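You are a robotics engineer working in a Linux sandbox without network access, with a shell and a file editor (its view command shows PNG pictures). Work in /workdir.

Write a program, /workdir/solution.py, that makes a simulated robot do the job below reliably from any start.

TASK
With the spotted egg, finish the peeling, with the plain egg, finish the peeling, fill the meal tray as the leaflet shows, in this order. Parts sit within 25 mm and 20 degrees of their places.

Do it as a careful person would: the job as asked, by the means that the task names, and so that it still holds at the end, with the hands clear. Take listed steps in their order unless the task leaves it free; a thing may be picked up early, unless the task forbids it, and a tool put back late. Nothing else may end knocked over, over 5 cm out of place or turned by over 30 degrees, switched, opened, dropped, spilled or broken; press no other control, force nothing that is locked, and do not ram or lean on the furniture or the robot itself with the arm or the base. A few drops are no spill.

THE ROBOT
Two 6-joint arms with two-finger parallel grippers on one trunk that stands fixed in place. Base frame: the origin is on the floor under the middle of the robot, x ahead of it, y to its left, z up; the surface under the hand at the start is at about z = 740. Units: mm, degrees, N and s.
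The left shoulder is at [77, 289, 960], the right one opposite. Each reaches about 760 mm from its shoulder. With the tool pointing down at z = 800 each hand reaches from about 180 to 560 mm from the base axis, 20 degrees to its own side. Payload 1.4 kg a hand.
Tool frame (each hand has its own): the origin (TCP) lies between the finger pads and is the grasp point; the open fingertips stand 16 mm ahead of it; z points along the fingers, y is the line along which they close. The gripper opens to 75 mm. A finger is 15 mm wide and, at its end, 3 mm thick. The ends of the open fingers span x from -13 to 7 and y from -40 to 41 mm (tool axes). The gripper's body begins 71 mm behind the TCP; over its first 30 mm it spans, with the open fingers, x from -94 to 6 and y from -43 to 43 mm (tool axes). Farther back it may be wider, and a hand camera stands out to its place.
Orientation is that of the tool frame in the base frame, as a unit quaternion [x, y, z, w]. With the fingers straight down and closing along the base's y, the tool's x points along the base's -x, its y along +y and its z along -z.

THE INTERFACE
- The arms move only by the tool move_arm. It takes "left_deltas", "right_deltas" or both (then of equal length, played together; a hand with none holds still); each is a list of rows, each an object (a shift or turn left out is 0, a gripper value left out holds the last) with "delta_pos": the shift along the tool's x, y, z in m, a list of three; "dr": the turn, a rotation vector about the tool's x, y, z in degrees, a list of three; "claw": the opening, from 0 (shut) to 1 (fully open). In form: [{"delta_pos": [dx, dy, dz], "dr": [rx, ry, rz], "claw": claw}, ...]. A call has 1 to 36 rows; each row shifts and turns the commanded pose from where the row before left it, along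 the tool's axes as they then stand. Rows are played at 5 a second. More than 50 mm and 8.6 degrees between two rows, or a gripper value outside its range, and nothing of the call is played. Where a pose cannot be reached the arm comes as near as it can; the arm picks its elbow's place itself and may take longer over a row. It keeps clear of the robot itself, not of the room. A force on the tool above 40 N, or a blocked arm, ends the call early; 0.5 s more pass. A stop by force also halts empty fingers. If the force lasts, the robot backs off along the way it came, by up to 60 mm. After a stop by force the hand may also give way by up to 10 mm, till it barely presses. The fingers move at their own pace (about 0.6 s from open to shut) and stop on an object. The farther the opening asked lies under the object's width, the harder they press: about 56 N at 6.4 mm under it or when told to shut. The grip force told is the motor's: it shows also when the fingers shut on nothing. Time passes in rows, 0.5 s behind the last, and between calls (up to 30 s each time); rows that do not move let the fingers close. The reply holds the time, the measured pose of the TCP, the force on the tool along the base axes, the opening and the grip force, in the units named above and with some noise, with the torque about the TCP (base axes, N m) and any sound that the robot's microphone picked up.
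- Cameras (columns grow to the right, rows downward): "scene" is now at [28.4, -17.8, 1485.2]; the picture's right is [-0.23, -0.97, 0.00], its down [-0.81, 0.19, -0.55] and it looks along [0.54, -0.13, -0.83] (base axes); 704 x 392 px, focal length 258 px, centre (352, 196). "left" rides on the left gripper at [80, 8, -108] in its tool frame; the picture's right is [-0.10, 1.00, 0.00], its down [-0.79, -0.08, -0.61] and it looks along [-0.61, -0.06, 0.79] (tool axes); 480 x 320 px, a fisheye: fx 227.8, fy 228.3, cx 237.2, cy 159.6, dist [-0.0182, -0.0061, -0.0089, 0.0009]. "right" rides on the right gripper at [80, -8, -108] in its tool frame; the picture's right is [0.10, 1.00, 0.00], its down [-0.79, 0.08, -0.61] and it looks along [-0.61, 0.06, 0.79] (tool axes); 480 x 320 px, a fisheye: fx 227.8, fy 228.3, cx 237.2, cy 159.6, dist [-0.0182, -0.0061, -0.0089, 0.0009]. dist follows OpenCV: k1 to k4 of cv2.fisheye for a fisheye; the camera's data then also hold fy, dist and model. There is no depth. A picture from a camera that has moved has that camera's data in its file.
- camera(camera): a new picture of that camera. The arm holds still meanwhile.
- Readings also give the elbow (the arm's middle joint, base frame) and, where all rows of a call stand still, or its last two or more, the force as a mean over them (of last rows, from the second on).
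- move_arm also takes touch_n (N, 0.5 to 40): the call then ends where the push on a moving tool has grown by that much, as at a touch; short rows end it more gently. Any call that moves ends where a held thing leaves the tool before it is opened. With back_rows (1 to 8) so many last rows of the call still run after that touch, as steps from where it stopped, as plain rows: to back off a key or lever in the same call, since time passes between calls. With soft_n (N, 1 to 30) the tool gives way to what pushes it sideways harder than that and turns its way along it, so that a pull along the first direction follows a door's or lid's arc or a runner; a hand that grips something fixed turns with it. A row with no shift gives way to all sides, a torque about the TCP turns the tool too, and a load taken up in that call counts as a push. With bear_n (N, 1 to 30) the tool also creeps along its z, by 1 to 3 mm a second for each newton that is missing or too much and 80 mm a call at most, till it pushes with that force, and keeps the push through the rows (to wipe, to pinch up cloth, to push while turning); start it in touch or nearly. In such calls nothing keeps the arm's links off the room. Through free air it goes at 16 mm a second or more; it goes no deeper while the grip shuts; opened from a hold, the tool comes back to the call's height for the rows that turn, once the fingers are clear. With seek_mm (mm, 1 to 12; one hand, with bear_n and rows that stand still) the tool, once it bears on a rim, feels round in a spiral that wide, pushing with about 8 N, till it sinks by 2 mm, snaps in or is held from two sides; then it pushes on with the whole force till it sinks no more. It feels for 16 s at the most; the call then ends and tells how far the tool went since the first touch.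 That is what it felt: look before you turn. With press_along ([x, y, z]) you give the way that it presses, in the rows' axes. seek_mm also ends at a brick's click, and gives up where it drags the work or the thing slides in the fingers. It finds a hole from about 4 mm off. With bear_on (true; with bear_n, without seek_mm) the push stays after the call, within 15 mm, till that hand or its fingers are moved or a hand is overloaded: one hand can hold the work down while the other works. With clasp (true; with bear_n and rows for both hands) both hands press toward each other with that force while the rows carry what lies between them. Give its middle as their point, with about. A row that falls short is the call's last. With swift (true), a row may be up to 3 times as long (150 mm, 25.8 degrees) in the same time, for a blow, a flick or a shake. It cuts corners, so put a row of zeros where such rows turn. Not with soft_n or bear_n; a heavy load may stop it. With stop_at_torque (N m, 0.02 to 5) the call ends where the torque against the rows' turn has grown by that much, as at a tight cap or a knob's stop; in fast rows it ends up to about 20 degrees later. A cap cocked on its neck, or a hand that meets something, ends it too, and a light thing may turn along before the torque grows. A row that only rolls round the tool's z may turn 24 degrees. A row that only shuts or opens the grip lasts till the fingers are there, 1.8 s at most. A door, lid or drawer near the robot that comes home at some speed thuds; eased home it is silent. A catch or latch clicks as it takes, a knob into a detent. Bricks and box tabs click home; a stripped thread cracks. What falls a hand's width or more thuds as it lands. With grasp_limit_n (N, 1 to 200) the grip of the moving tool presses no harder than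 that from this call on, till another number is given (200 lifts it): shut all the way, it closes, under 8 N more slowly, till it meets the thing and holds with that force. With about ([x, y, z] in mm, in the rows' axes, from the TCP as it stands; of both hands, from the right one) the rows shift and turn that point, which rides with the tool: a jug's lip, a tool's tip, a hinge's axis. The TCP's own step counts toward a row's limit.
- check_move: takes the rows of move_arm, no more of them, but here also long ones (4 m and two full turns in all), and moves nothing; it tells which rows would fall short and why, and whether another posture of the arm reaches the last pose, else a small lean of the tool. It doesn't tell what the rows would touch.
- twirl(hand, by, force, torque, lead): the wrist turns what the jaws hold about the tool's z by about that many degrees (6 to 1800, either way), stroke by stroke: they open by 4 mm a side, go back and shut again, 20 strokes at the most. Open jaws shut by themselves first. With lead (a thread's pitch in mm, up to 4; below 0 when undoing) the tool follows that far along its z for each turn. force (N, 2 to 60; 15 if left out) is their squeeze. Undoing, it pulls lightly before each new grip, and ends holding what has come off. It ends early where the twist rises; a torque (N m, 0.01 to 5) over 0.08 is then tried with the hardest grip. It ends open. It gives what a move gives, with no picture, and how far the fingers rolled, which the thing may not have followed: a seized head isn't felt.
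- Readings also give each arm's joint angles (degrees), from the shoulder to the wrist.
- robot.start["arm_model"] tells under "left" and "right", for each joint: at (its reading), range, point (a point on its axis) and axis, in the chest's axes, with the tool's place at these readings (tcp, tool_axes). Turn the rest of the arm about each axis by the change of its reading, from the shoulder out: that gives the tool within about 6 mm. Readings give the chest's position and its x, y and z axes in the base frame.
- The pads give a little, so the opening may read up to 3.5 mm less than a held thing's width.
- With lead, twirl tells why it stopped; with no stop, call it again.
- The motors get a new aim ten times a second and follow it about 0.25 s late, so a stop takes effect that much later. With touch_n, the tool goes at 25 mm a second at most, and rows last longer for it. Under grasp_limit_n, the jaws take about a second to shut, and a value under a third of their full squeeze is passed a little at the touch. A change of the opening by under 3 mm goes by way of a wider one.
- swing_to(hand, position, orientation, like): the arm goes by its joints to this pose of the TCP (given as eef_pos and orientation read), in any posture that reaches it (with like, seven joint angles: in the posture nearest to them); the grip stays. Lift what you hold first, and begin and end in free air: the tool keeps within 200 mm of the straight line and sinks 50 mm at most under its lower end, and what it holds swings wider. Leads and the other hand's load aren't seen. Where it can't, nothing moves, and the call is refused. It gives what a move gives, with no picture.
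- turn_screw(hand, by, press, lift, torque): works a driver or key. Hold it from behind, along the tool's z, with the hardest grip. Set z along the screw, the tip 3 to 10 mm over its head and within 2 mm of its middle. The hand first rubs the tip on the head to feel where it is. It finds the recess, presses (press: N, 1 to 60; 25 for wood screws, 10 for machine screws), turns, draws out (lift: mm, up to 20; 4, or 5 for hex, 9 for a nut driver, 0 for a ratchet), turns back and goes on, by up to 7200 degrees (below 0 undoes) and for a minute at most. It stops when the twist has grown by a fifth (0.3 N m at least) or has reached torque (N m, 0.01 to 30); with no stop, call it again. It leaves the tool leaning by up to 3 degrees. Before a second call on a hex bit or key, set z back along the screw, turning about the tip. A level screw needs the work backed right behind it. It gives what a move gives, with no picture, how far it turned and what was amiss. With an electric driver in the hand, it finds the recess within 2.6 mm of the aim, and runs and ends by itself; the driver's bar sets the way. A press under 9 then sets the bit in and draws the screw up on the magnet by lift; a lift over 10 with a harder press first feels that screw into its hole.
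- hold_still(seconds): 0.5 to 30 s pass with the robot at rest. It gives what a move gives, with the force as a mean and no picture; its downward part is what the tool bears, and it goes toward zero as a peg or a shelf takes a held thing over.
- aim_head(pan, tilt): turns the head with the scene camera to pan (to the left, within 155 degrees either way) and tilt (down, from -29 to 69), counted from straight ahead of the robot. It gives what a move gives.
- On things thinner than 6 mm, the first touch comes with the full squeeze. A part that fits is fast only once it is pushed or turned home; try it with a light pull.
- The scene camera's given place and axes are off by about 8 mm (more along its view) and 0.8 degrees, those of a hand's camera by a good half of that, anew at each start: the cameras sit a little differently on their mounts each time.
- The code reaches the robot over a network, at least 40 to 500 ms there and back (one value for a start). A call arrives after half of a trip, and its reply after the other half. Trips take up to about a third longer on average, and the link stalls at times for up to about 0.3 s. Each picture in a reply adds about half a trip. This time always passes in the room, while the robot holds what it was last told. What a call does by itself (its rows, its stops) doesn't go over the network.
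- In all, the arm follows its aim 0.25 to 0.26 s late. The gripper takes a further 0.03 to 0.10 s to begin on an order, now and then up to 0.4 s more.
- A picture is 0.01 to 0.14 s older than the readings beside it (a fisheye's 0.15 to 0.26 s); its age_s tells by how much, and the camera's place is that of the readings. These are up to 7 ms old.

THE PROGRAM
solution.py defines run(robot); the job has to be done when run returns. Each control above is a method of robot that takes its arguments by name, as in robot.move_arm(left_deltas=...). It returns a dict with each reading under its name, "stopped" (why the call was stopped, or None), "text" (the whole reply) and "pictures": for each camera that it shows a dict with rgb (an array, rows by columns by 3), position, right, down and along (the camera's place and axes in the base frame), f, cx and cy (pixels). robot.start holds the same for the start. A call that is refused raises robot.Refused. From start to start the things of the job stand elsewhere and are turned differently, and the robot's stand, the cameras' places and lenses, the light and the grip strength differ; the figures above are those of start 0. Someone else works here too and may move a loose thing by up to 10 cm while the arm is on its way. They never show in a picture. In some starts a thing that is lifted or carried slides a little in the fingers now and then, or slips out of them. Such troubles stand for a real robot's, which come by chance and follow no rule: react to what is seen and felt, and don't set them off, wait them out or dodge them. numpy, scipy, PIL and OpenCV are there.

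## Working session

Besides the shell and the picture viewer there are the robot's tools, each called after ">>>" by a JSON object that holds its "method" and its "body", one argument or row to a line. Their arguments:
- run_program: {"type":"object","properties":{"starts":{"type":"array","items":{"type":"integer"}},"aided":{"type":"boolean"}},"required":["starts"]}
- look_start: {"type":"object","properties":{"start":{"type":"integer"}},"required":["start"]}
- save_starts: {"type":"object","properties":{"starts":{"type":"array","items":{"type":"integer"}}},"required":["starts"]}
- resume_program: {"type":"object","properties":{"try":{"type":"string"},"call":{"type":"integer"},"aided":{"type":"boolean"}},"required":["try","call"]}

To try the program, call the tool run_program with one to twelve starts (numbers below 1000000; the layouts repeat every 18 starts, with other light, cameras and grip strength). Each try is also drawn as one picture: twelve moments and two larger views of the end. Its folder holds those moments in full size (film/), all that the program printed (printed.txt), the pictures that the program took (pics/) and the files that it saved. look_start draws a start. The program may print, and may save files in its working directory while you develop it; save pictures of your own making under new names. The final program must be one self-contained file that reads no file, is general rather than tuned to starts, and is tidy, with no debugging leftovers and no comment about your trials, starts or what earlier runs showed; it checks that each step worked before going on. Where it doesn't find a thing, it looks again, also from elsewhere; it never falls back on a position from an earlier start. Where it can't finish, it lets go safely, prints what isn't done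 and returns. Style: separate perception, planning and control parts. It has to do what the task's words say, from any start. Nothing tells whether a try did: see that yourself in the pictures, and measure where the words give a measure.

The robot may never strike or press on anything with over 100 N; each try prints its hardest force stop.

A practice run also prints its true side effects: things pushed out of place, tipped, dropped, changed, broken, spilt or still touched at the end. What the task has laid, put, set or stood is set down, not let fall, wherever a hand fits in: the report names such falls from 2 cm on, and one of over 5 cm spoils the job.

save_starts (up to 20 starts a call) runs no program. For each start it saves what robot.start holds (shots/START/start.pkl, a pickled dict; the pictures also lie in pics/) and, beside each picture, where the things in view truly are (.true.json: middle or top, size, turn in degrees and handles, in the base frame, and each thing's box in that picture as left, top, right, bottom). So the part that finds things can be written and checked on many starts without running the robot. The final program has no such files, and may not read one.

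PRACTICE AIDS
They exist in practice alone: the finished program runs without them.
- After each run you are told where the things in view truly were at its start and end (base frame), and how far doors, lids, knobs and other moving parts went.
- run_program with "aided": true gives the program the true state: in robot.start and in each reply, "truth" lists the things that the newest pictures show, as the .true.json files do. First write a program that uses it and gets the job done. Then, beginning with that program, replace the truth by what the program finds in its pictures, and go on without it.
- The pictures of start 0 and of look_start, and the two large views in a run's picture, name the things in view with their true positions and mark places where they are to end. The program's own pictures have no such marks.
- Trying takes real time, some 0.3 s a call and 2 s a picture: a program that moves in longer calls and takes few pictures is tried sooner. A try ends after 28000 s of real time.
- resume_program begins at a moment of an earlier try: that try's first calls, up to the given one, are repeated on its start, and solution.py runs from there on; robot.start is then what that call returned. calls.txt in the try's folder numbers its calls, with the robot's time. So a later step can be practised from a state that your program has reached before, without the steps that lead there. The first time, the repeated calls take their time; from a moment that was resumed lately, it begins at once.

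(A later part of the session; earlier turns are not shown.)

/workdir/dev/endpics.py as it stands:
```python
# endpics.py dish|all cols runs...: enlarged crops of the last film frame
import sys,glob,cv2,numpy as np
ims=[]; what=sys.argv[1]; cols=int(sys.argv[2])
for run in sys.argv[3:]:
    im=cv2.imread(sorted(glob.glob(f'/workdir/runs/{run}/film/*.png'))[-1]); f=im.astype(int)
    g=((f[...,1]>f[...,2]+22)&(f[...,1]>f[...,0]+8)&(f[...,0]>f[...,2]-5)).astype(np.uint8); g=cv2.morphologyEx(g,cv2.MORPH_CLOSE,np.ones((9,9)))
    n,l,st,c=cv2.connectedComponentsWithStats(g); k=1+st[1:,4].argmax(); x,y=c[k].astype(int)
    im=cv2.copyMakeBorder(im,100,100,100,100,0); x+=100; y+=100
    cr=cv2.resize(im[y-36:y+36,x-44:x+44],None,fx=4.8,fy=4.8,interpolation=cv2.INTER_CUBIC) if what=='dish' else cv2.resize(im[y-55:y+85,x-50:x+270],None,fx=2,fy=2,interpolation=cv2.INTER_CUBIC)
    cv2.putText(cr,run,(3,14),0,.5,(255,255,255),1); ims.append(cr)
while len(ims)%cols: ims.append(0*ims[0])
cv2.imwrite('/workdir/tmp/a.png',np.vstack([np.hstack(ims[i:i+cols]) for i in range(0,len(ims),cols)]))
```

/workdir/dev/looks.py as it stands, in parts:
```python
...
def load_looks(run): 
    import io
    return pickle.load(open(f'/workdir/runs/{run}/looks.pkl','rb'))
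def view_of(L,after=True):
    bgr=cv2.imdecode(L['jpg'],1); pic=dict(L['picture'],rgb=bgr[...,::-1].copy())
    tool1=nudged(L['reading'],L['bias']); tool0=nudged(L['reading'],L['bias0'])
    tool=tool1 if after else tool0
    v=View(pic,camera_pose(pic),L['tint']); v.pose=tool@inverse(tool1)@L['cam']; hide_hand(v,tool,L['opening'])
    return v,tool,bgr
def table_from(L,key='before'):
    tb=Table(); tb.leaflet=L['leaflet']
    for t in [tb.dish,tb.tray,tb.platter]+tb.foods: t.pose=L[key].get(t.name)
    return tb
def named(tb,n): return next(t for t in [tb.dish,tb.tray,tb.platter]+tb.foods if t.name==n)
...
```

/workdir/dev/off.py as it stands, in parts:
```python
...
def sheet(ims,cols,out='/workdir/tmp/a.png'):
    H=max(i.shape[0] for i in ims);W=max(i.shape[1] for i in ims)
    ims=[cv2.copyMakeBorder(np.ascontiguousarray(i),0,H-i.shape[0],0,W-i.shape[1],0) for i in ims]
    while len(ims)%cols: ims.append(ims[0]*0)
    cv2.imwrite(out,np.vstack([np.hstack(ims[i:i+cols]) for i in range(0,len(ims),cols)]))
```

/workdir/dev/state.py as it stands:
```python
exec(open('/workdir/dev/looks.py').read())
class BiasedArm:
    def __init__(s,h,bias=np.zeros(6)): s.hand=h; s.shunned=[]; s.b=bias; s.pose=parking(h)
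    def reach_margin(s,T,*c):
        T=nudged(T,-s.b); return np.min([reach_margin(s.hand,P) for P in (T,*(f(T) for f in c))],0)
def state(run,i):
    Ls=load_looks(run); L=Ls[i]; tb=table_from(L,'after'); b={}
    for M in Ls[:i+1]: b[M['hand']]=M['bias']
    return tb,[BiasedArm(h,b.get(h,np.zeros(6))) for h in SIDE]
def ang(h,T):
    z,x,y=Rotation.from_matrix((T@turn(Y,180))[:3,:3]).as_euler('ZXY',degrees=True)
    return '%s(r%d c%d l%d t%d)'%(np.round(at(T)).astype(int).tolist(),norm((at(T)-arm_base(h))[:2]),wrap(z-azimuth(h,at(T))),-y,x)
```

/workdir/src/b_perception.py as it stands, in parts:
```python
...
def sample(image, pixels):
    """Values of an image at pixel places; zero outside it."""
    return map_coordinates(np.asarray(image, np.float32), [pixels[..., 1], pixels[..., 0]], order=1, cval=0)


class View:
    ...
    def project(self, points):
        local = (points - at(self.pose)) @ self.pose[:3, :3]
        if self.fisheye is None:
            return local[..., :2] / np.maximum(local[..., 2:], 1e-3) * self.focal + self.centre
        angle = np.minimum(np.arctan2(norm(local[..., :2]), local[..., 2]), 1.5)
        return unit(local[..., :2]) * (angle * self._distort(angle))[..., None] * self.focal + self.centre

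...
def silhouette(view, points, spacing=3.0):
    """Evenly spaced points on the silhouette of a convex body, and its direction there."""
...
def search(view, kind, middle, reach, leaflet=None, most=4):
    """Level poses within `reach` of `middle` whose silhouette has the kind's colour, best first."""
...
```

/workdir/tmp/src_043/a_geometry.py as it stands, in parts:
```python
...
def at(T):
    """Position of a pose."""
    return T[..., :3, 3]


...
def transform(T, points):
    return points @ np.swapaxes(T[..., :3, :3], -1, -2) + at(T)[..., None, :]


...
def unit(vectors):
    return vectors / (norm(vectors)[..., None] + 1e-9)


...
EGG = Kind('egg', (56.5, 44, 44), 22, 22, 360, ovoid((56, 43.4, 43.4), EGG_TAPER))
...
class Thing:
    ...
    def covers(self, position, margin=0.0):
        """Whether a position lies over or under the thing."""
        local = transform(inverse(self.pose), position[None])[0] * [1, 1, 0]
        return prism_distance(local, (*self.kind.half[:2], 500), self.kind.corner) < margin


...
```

View /workdir/tmp/a.png

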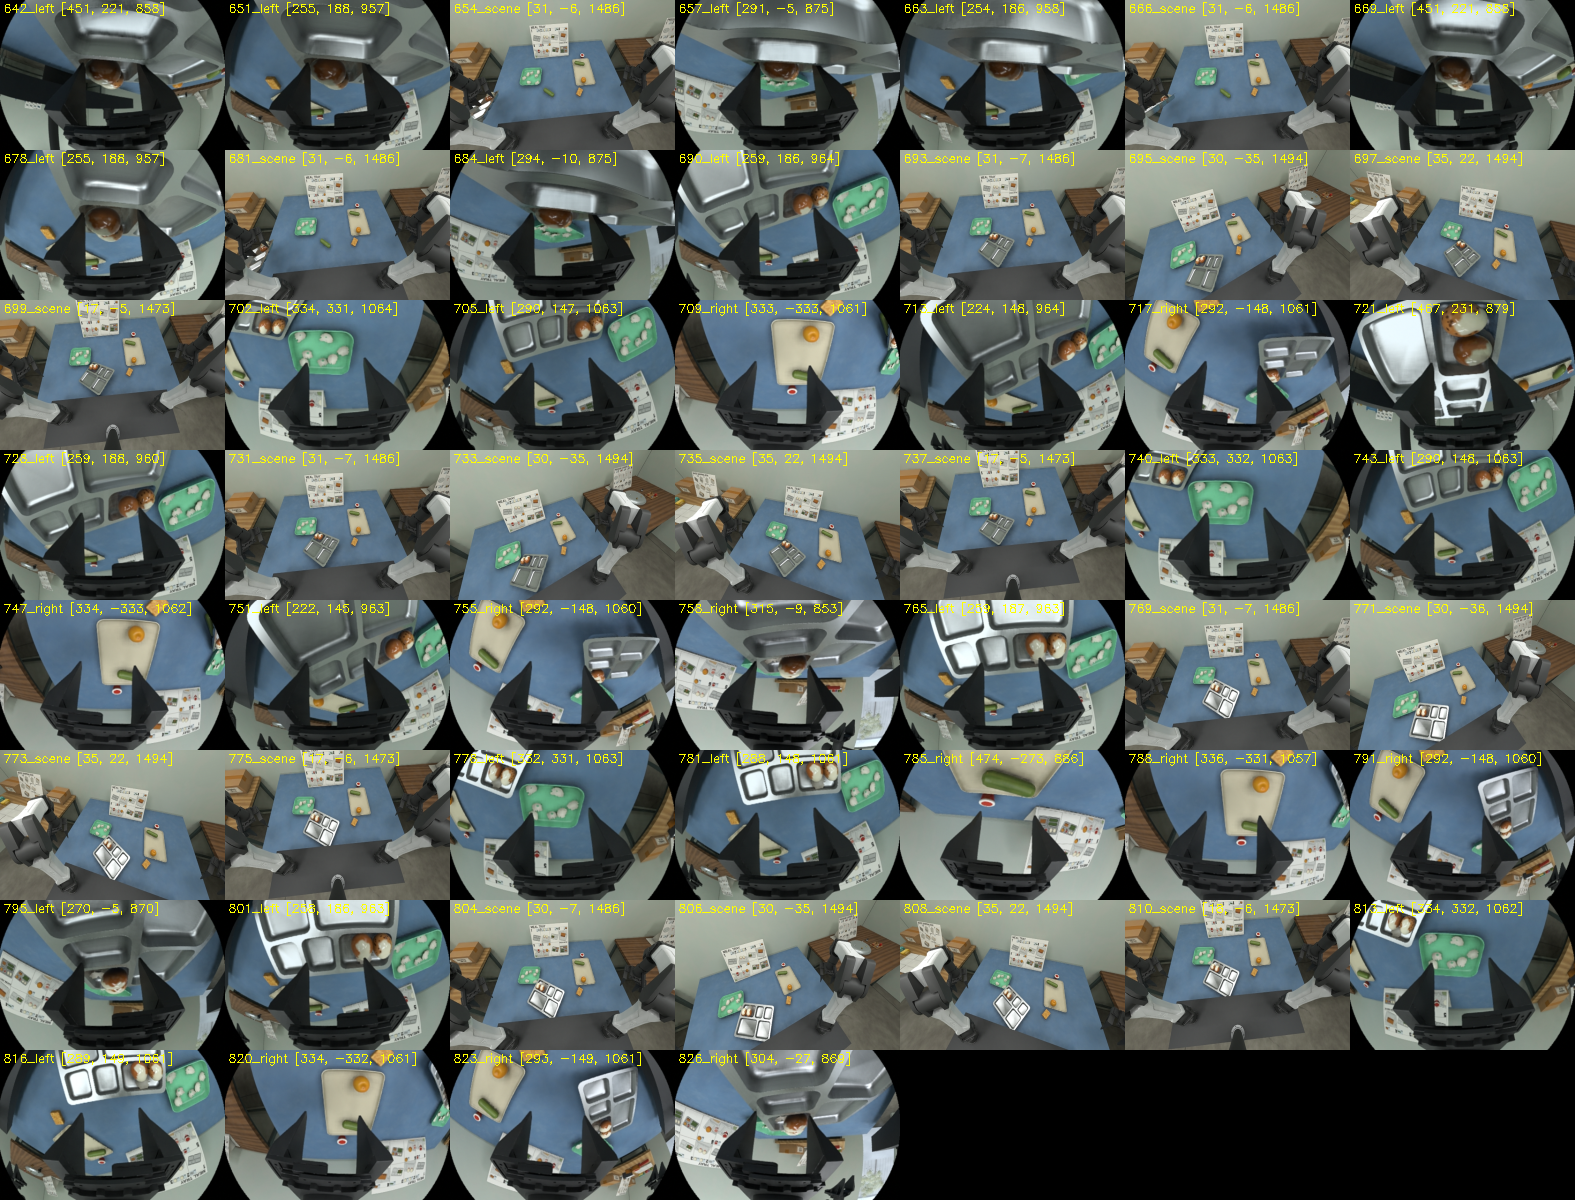

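```bash
cd /workdir; cat > dev/ends.py <<'EOF'
# ends.py < lines "start  tray x y yaw  spot x y yaw  plain x y yaw  roll x y yaw  roll x y yaw  tempeh x y yaw  tub x y  tangerine x y"
import sys,numpy as np
P=[(-98,55.7,90),(-48.8,55.7,90),(-54.4,-22.7,0),(-54.4,-68.7,0),(78.8,-45.7,0),(22.5,55.7,0),(95.8,55.7,0)]
for l in sys.stdin:
    v=[float(x) for x in l.split()]
    if not v: continue
    s,(tx,ty,ta)=v[0],v[1:4]; v=v[4:19]+[v[19],v[20],ta,v[21],v[22],ta]; c,n=np.cos(np.radians(ta)),np.sin(np.radians(ta))
    L=[((x-tx)*c+(y-ty)*n,-(x-tx)*n+(y-ty)*c,a-ta) for x,y,a in np.reshape(v,(7,3))]
    L[2:4]=sorted(L[2:4],key=lambda p:-p[1])
    e=[(np.hypot(p[0]-q[0],p[1]-q[1]),abs((p[2]-q[2]+90)%180-90)) for p,q in zip(L,P)]
    print(int(s),' | '.join('%2.0f;%2.0f'%x for x in e),'  worst %.0f mm %.0f deg'%tuple(np.max(e,0)))
EOF
python dev/ends.py <<'EOF'
201 446 -10 -171 553 -53 -77 503 -57 -82 486 71 -166 496 23 -170 360 24 -170 433 -69 355 -81
202 570 -22 7 457 19 98 518 28 97 524 -96 7 517 -50 7 646 -60 -172 582 34 659 49
203 398 7 -82 438 106 10 448 57 9 323 54 -82 367 59 -82 364 -80 99 457 -7 467 -82
204 546 57 16 432 84 103 485 99 109 509 -24 16 499 20 -165 627 29 -163 550 118 624 139
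205 410 -65 175 511 -130 -96 464 -131 -105 465 1 -4 462 -43 -3 334 -14 -6 383 -120 308 -111
206 548 2 -19 470 84 67 523 66 65 475 -45 158 491 -1 -18 601 -68 162 582 49 659 24
207 407 14 179 512 -46 -95 454 -42 -100 460 32 180 462 82 0 326 63 180 382 -39 307 -38
208 426 -65 -100 501 27 -14 489 -27 -13 369 3 -99 413 -7 -99 369 -133 -96 477 -96 464 -170
209 540 -20 4 431 25 89 488 32 101 491 -91 5 486 -46 2 616 -58 -175 556 37 630 47
210 574 10 175 655 -64 -87 611 -52 -90 627 29 -6 627 75 -5 497 63 175 546 -44 470 -36
211 515 12 -90 576 119 2 575 57 7 447 67 -90 493 68 -90 472 -69 -90 569 -11 571 -89
EOF
python dev/endpics.py dish 4 $(cd runs; ls -d 046_*)
```

```text
201  4; 4 |  0; 1 |  2; 1 |  6; 5 |  2; 1 |  1; 0 |  5; 0   worst 6 mm 5 deg
202  9; 1 |  3; 0 |  2; 0 |  1; 0 |  8; 1 |  4; 0 |  4; 0   worst 9 mm 1 deg
203  6; 2 |  6; 1 |  2; 0 |  3; 0 |  3; 1 |  1; 0 |  2; 0   worst 6 mm 2 deg
204  4; 3 |  2; 3 |  1; 1 |  4; 0 |  9; 1 |  3; 0 |  2; 0   worst 9 mm 3 deg
205  8; 1 | 12;10 |  6; 2 |  6; 1 |  2; 1 |  1; 0 |  2; 0   worst 12 mm 10 deg
206  4; 4 |  5; 6 |  2; 1 |  1; 3 |  7; 1 |  6; 0 |  2; 0   worst 7 mm 6 deg
207  8; 4 |  1; 9 |  4; 1 |  1; 1 |  4; 1 |  3; 0 |  4; 0   worst 8 mm 9 deg
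208  6; 4 |  1; 3 |  0; 1 |  3; 1 |  2; 4 |  1; 0 |  1; 0   worst 6 mm 4 deg
209  8; 5 |  1; 7 |  1; 2 |  1; 1 |  6; 1 |  3; 0 |  5; 0   worst 8 mm 7 deg
210 15; 8 |  7; 5 |  3; 1 |  7; 0 |  3; 0 |  1; 0 |  4; 0   worst 15 mm 8 deg
211 10; 2 |  6; 7 |  2; 0 |  1; 0 |  3; 0 |  2; 0 |  5; 0   worst 10 mm 7 deg
```

View /workdir/tmp/a.png

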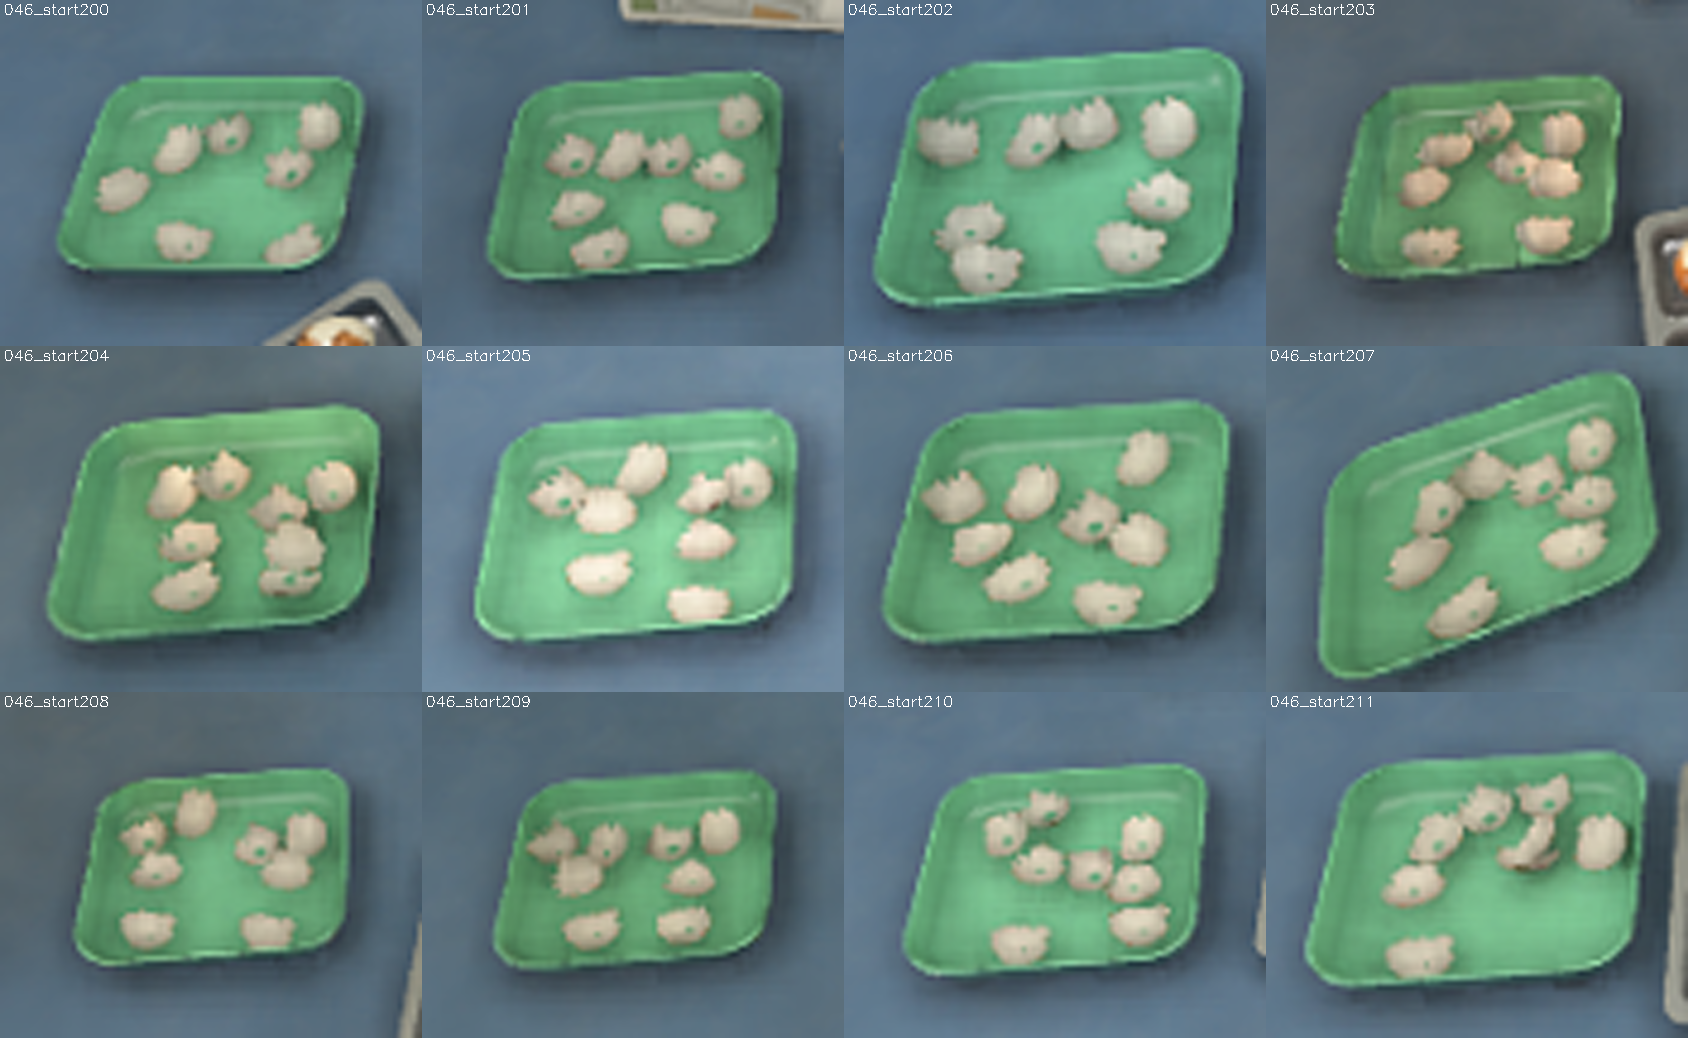

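```bash
cd /workdir; python - <<'EOF'
import cv2,numpy as np,glob
r='runs/046_start200/pics/'
fs=sorted(glob.glob(r+'*_left.png')+glob.glob(r+'*_right.png'),key=lambda f:int(f.split('/')[-1].split('_')[0]))
sel=[f for f in fs if int(f.split('/')[-1].split('_')[0]) in (390,395,403,410,436,440,444,458,721)]
ims=[]
for f in sel:
    im=cv2.imread(f)[0:200,90:390]; im=cv2.resize(im,(540,360),interpolation=cv2.INTER_CUBIC); im=(255*(im/255.)**0.75).astype(np.uint8); cv2.putText(im,f.split('/')[-1],(3,14),0,.5,(0,255,255),1); ims.append(im)
cv2.imwrite('tmp/a.png',np.vstack([np.hstack(ims[i:i+3]) for i in (0,3,6)]))
EOF
```

```text
(no output)
```

View /workdir/tmp/a.png

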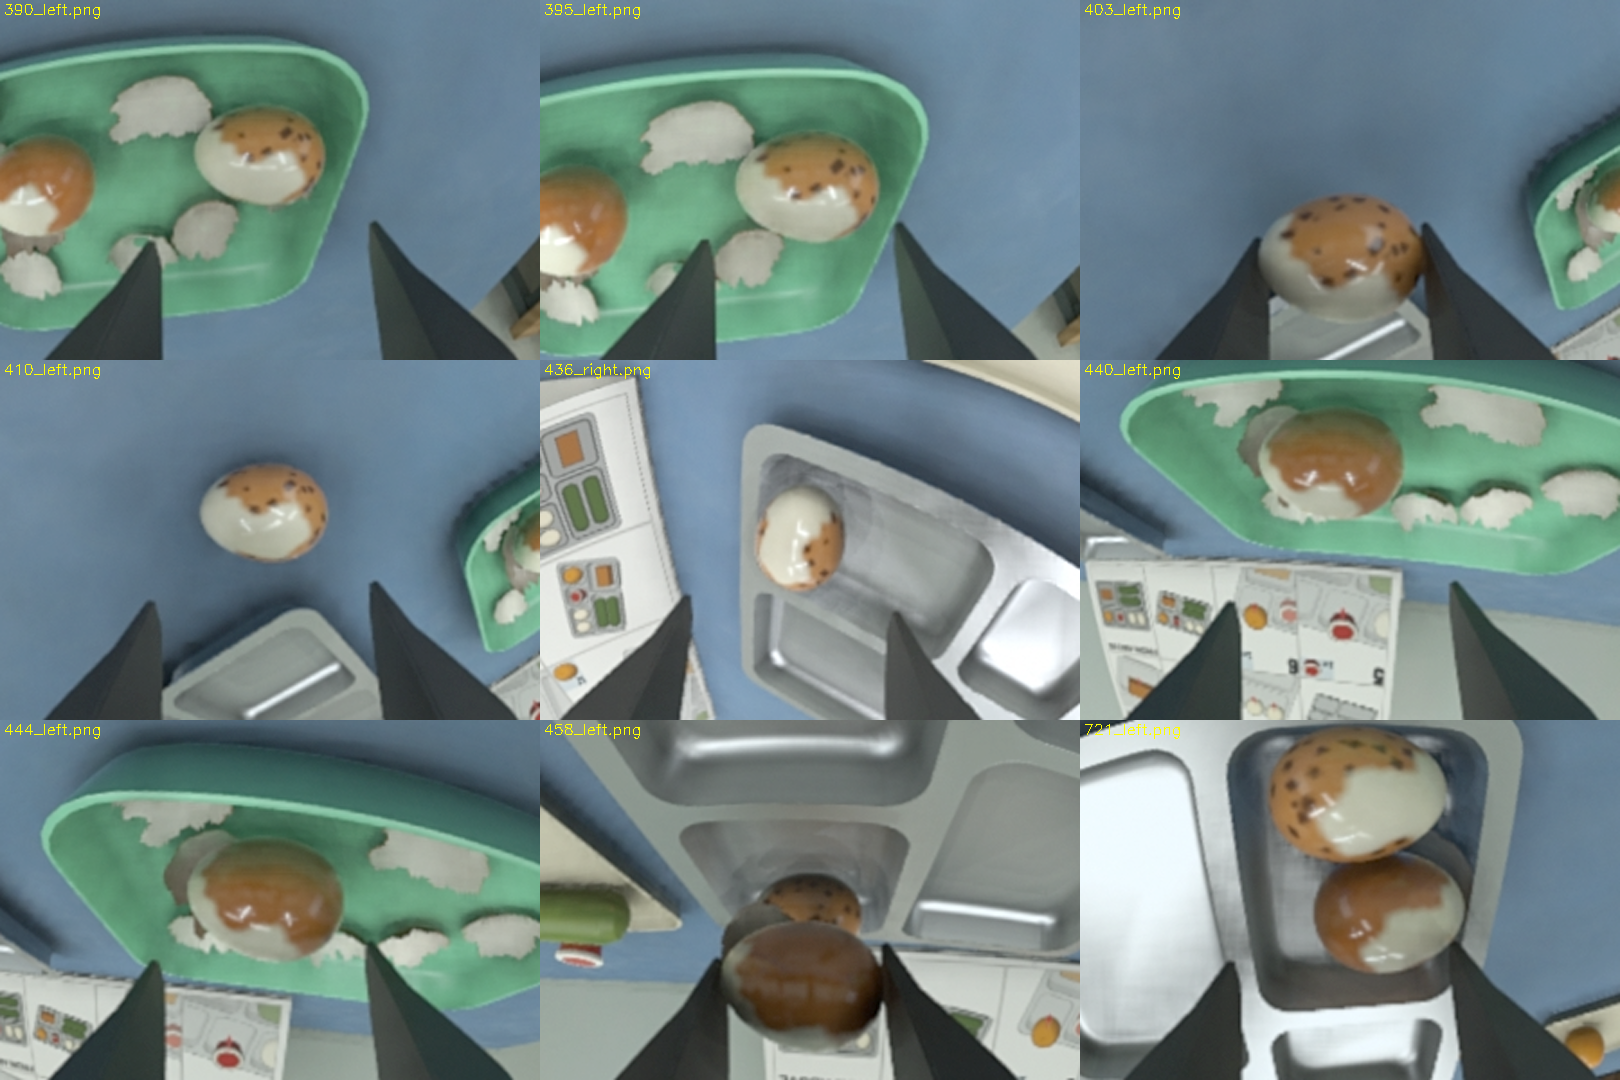

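```bash
cd /workdir; cat dev/off.py; cat dev/looks.py; cat dev/eggserve.py | head -30
```

```text
# offline helpers
import pickle,json,glob,sys,time
for _f in sorted(glob.glob('/workdir/src/[a-e]_*.py')): exec(compile(open(_f).read(),_f,'exec'))
np.set_printoptions(precision=1,suppress=True,linewidth=170)
KIND={'spotted egg':EGG,'plain egg':EGG,'steel meal tray':TRAY,'rice cake roll':ROLL,'fried tempeh':TEMPEH,'chilli sauce tub':TUB,'tangerine':TANGERINE,'green peeling dish':DISH,'serving platter':PLATTER}
def readpose(r,h):
    T=shift(r[h+'_eef_pos']); T[:3,:3]=Rotation.from_quat(r[h+'_orientation']).as_matrix(); return T
def truepose(t): return level(np.array(t['centre'],float),t['yaw'])
def draw(im,view,kind,pose,col=(0,255,255),k=1):
    for q in view.project(silhouette(view,transform(pose,kind.outline),3 if kind.size[0]<150 else 8)[0]):
        cv2.circle(im,tuple(np.round((q+.5)*k-.5).astype(int)),0 if k<2 else 1,col,-1)
def sheet(ims,cols,out='/workdir/tmp/a.png'):
    H=max(i.shape[0] for i in ims);W=max(i.shape[1] for i in ims)
    ims=[cv2.copyMakeBorder(np.ascontiguousarray(i),0,H-i.shape[0],0,W-i.shape[1],0) for i in ims]
    while len(ims)%cols: ims.append(ims[0]*0)
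    cv2.imwrite(out,np.vstack([np.hstack(ims[i:i+cols]) for i in range(0,len(ims),cols)]))
exec(open('/workdir/dev/off.py').read())
def load_looks(run): 
    import io
    return pickle.load(open(f'/workdir/runs/{run}/looks.pkl','rb'))
def view_of(L,after=True):
    bgr=cv2.imdecode(L['jpg'],1); pic=dict(L['picture'],rgb=bgr[...,::-1].copy())
    tool1=nudged(L['reading'],L['bias']); tool0=nudged(L['reading'],L['bias0'])
    tool=tool1 if after else tool0
    v=View(pic,camera_pose(pic),L['tint']); v.pose=tool@inverse(tool1)@L['cam']; hide_hand(v,tool,L['opening'])
    return v,tool,bgr
def table_from(L,key='before'):
    tb=Table(); tb.leaflet=L['leaflet']
    for t in [tb.dish,tb.tray,tb.platter]+tb.foods: t.pose=L[key].get(t.name)
    return tb
def named(tb,n): return next(t for t in [tb.dish,tb.tray,tb.platter]+tb.foods if t.name==n)
def overlay(L,crop=None,k=1,label='',tb=None,shown=None,v=None):
    v0,tool,bgr=view_of(L); v=v or v0; tb=tb or table_from(L,'after'); shown=L['shown'] if shown is None else shown
    im=cv2.resize(bgr,None,fx=k,fy=k,interpolation=cv2.INTER_CUBIC)
    for t in tb.things:
        if gap_to(t,at(tool))<200:
            col=(0,255,255) if t.name in shown else (255,255,0) if t.name==L['held'] else (0,0,255)
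            draw(im,v,t.kind,t.pose,col,k)
            if t.kind is EGG:
                P,N=on_egg(np.array([0,0,0,0.]),np.array([10,45,80,110.])); P=transform(t.pose,P); N=transform(attitude(t.pose),N)
                for q,n,p in zip(v.project(P),N,P):
                    if dot(n,at(v.pose)-p)>0: cv2.circle(im,tuple(np.round((q+.5)*k-.5).astype(int)),2,(255,0,0),-1)
    if crop is not None:
        c=v.project(at(named(tb,crop[0]).pose)); h=crop[1]
        im=cv2.copyMakeBorder(im,*[int(400*k)]*4,0); x,y=((c.clip(-100,600)+400)*k).astype(int); h=int(h*k); im=im[y-h:y+h,x-h:x+h].copy()
    cv2.putText(im,label,(3,14),0,.5,(255,255,255),1); return im
if __name__=='__main__' and len(sys.argv)>3 and sys.argv[0].endswith('looks.py'):
    Ls=load_looks(sys.argv[1]); cols=int(sys.argv[2]); k=float(sys.argv[3]); crop=None if sys.argv[4]=='-' else (sys.argv[4].split(':')[0],int(sys.argv[4].split(':')[1]))
    sheet([overlay(Ls[int(i)],crop,k,i) for i in sys.argv[5:]],cols)
exec(open('/workdir/dev/state.py').read().replace("open('/workdir/dev/looks.py').read()","open('/workdir/dev/looks.py').read().split('if __name__')[0]"))
import re,time
for run in sys.argv[1:]:
    txt=open(f'/workdir/runs/{run}/trace.txt').read(); i=int(re.findall(r'look#(\d+)',txt[txt.index('PEELED plain'):])[1])
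    tb,arms=state(run,i); tb.litter=load_looks(run)[i]['litter'].astype(float); out=[]; t0=time.process_time()
    for f in tb.eggs: f.peeled=True
    def transfer(f,g,places_for,tag):
        m=cheapest(arms,lambda a,b:plan_move(tb,a,f,g(f),places_for(a),b))
        if m:
            note_pose(tb,f,m.place@inverse(m.grasp.tool)@f.pose); out.append('%s%s%.0f'%(tag,m.arm.hand[0],m.cost))
            if tag: out[-1]+=str(at(f.pose)[:2].round().astype(int).tolist())+('dish' if tb.dish.covers(at(f.pose)) else '')
        return m
    for f in tb.eggs:
        out.append('|'+f.name[:4]); relayed=False
        for _ in range(4):
            g=end_grasps if tb.dish.covers(at(f.pose)) and not relayed else grasps_for
            if transfer(f,g,lambda a:places_near(tb,f,meal_place(tb,f),a.hand),''): break
            relay=relay_places(tb,arms,f,meal_place(tb,f))
            if relay is None: out.append('NORELAY'); break
            if transfer(f,g,lambda a:relay,'R'): relayed=True
            elif not transfer(f,grasps_for,lambda a:resting_places(tb,a,f),'T'): out.append('STUCK'); break
        else: out.append('ENDLESS')
    print(run,int(run.split('t')[-1])%18,*out,'cpu%.0f'%(time.process_time()-t0),flush=True)
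```

```bash
cd /workdir; cat > dev/endring.py <<'EOF'
exec(open('/workdir/dev/looks.py').read().split('if __name__')[0])
import re
ims=[]
for run in sys.argv[1:]:
    T=open(f'/workdir/runs/{run}/trace.txt').read(); T=T[T.index('PEELED plain'):].split('\n'); Ls=load_looks(run); last=None
    for l in T:
        m=re.search(r'look#(\d+)',l)
        if m: last=int(m[1])
        if ' grip 8 ' in l:
            L=Ls[last]; tb=table_from(L,'after'); egg=named(tb,L['wanted'][0])
            if not tb.dish.covers(at(egg.pose)): continue
            v,tool,bgr=view_of(L); shares=[]
            k=2; im=cv2.resize(bgr,None,fx=k,fy=k,interpolation=cv2.INTER_CUBIC)
            pts=silhouette(v,transform(egg.pose,EGG.outline),2.0)[0]; out=unit(pts-at(egg.pose)); c=out@tool[:3,1]
            for side in (1,-1):
                s=c*side>0.85; P=np.vstack([pts[s]+d*out[s] for d in (3,4.5,6)]); px=v.project(P); seen=sample(v.seen,px)>.99
                sh=sample(v.red>-0.25,px)>.9; shares.append((sh&seen).sum()/max(1,seen.sum()))
                for q,a,b in zip(px,sh,seen):
                    if b: cv2.circle(im,tuple(np.round((q+.5)*k-.5).astype(int)),0,(0,0,255) if a else (255,0,0),-1)
            x,y=(v.project(at(egg.pose))*k).astype(int)+200; im=cv2.copyMakeBorder(im,200,200,200,200,0)[y-100:y+100,x-125:x+125].copy()
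            cv2.putText(im,'%s #%d %.2f %.2f o%s'%(run[1:3]+run[9:],last,*shares,re.search(r'opening (\S+)',l)[1]),(3,14),0,.45,(255,255,255),1); ims.append(im)
sheet(ims,6)
EOF
python dev/endring.py $(cd runs; ls -d 042_* 043_* 047_*)
```

```text
Traceback (most recent call last):
  File "/workdir/dev/endring.py", line 5, in <module>
    T=open(f'/workdir/runs/{run}/trace.txt').read(); T=T[T.index('PEELED plain'):].split('\n'); Ls=load_looks(run); last=None
      ~~~~^^^^^^^^^^^^^^^^^^^^^^^^^^^^^^^^^^
FileNotFoundError: [Errno 2] No such file or directory: '/workdir/runs/042_start89/trace.txt'
```

View /workdir/tmp/a.png

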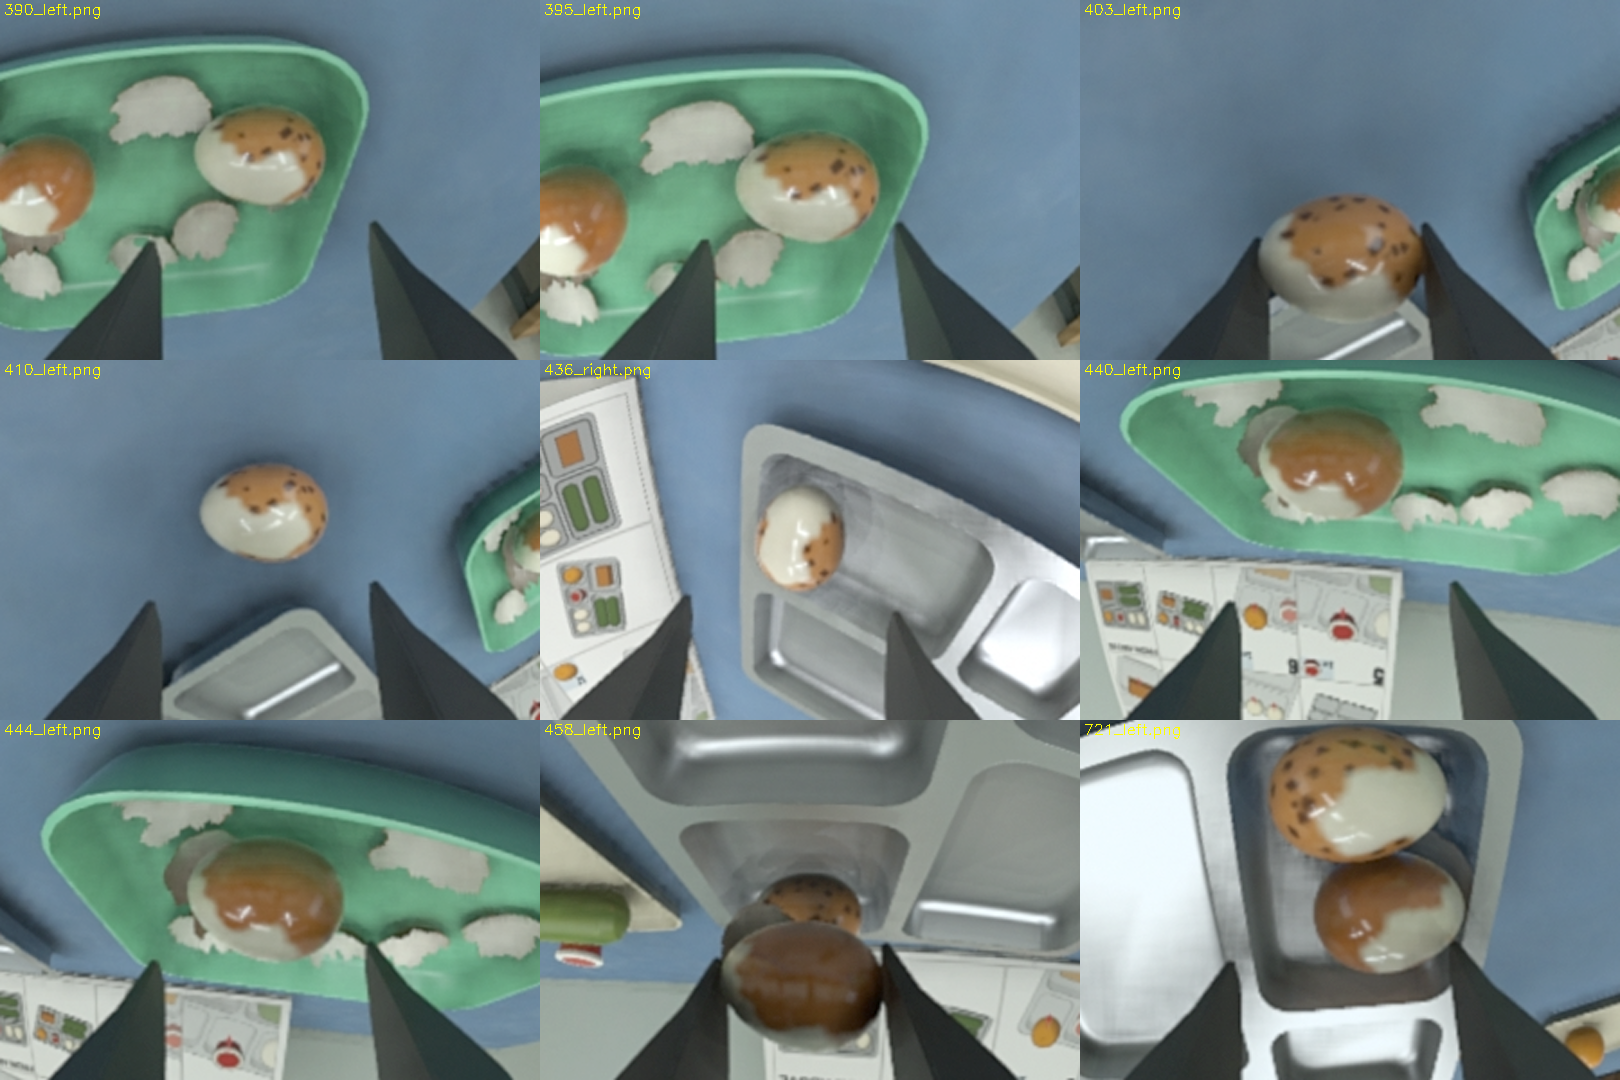

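```bash
cd /workdir; python dev/endring.py $(cd runs; ls -d 043_* 047_*) && echo ok
```

```text
ok
```

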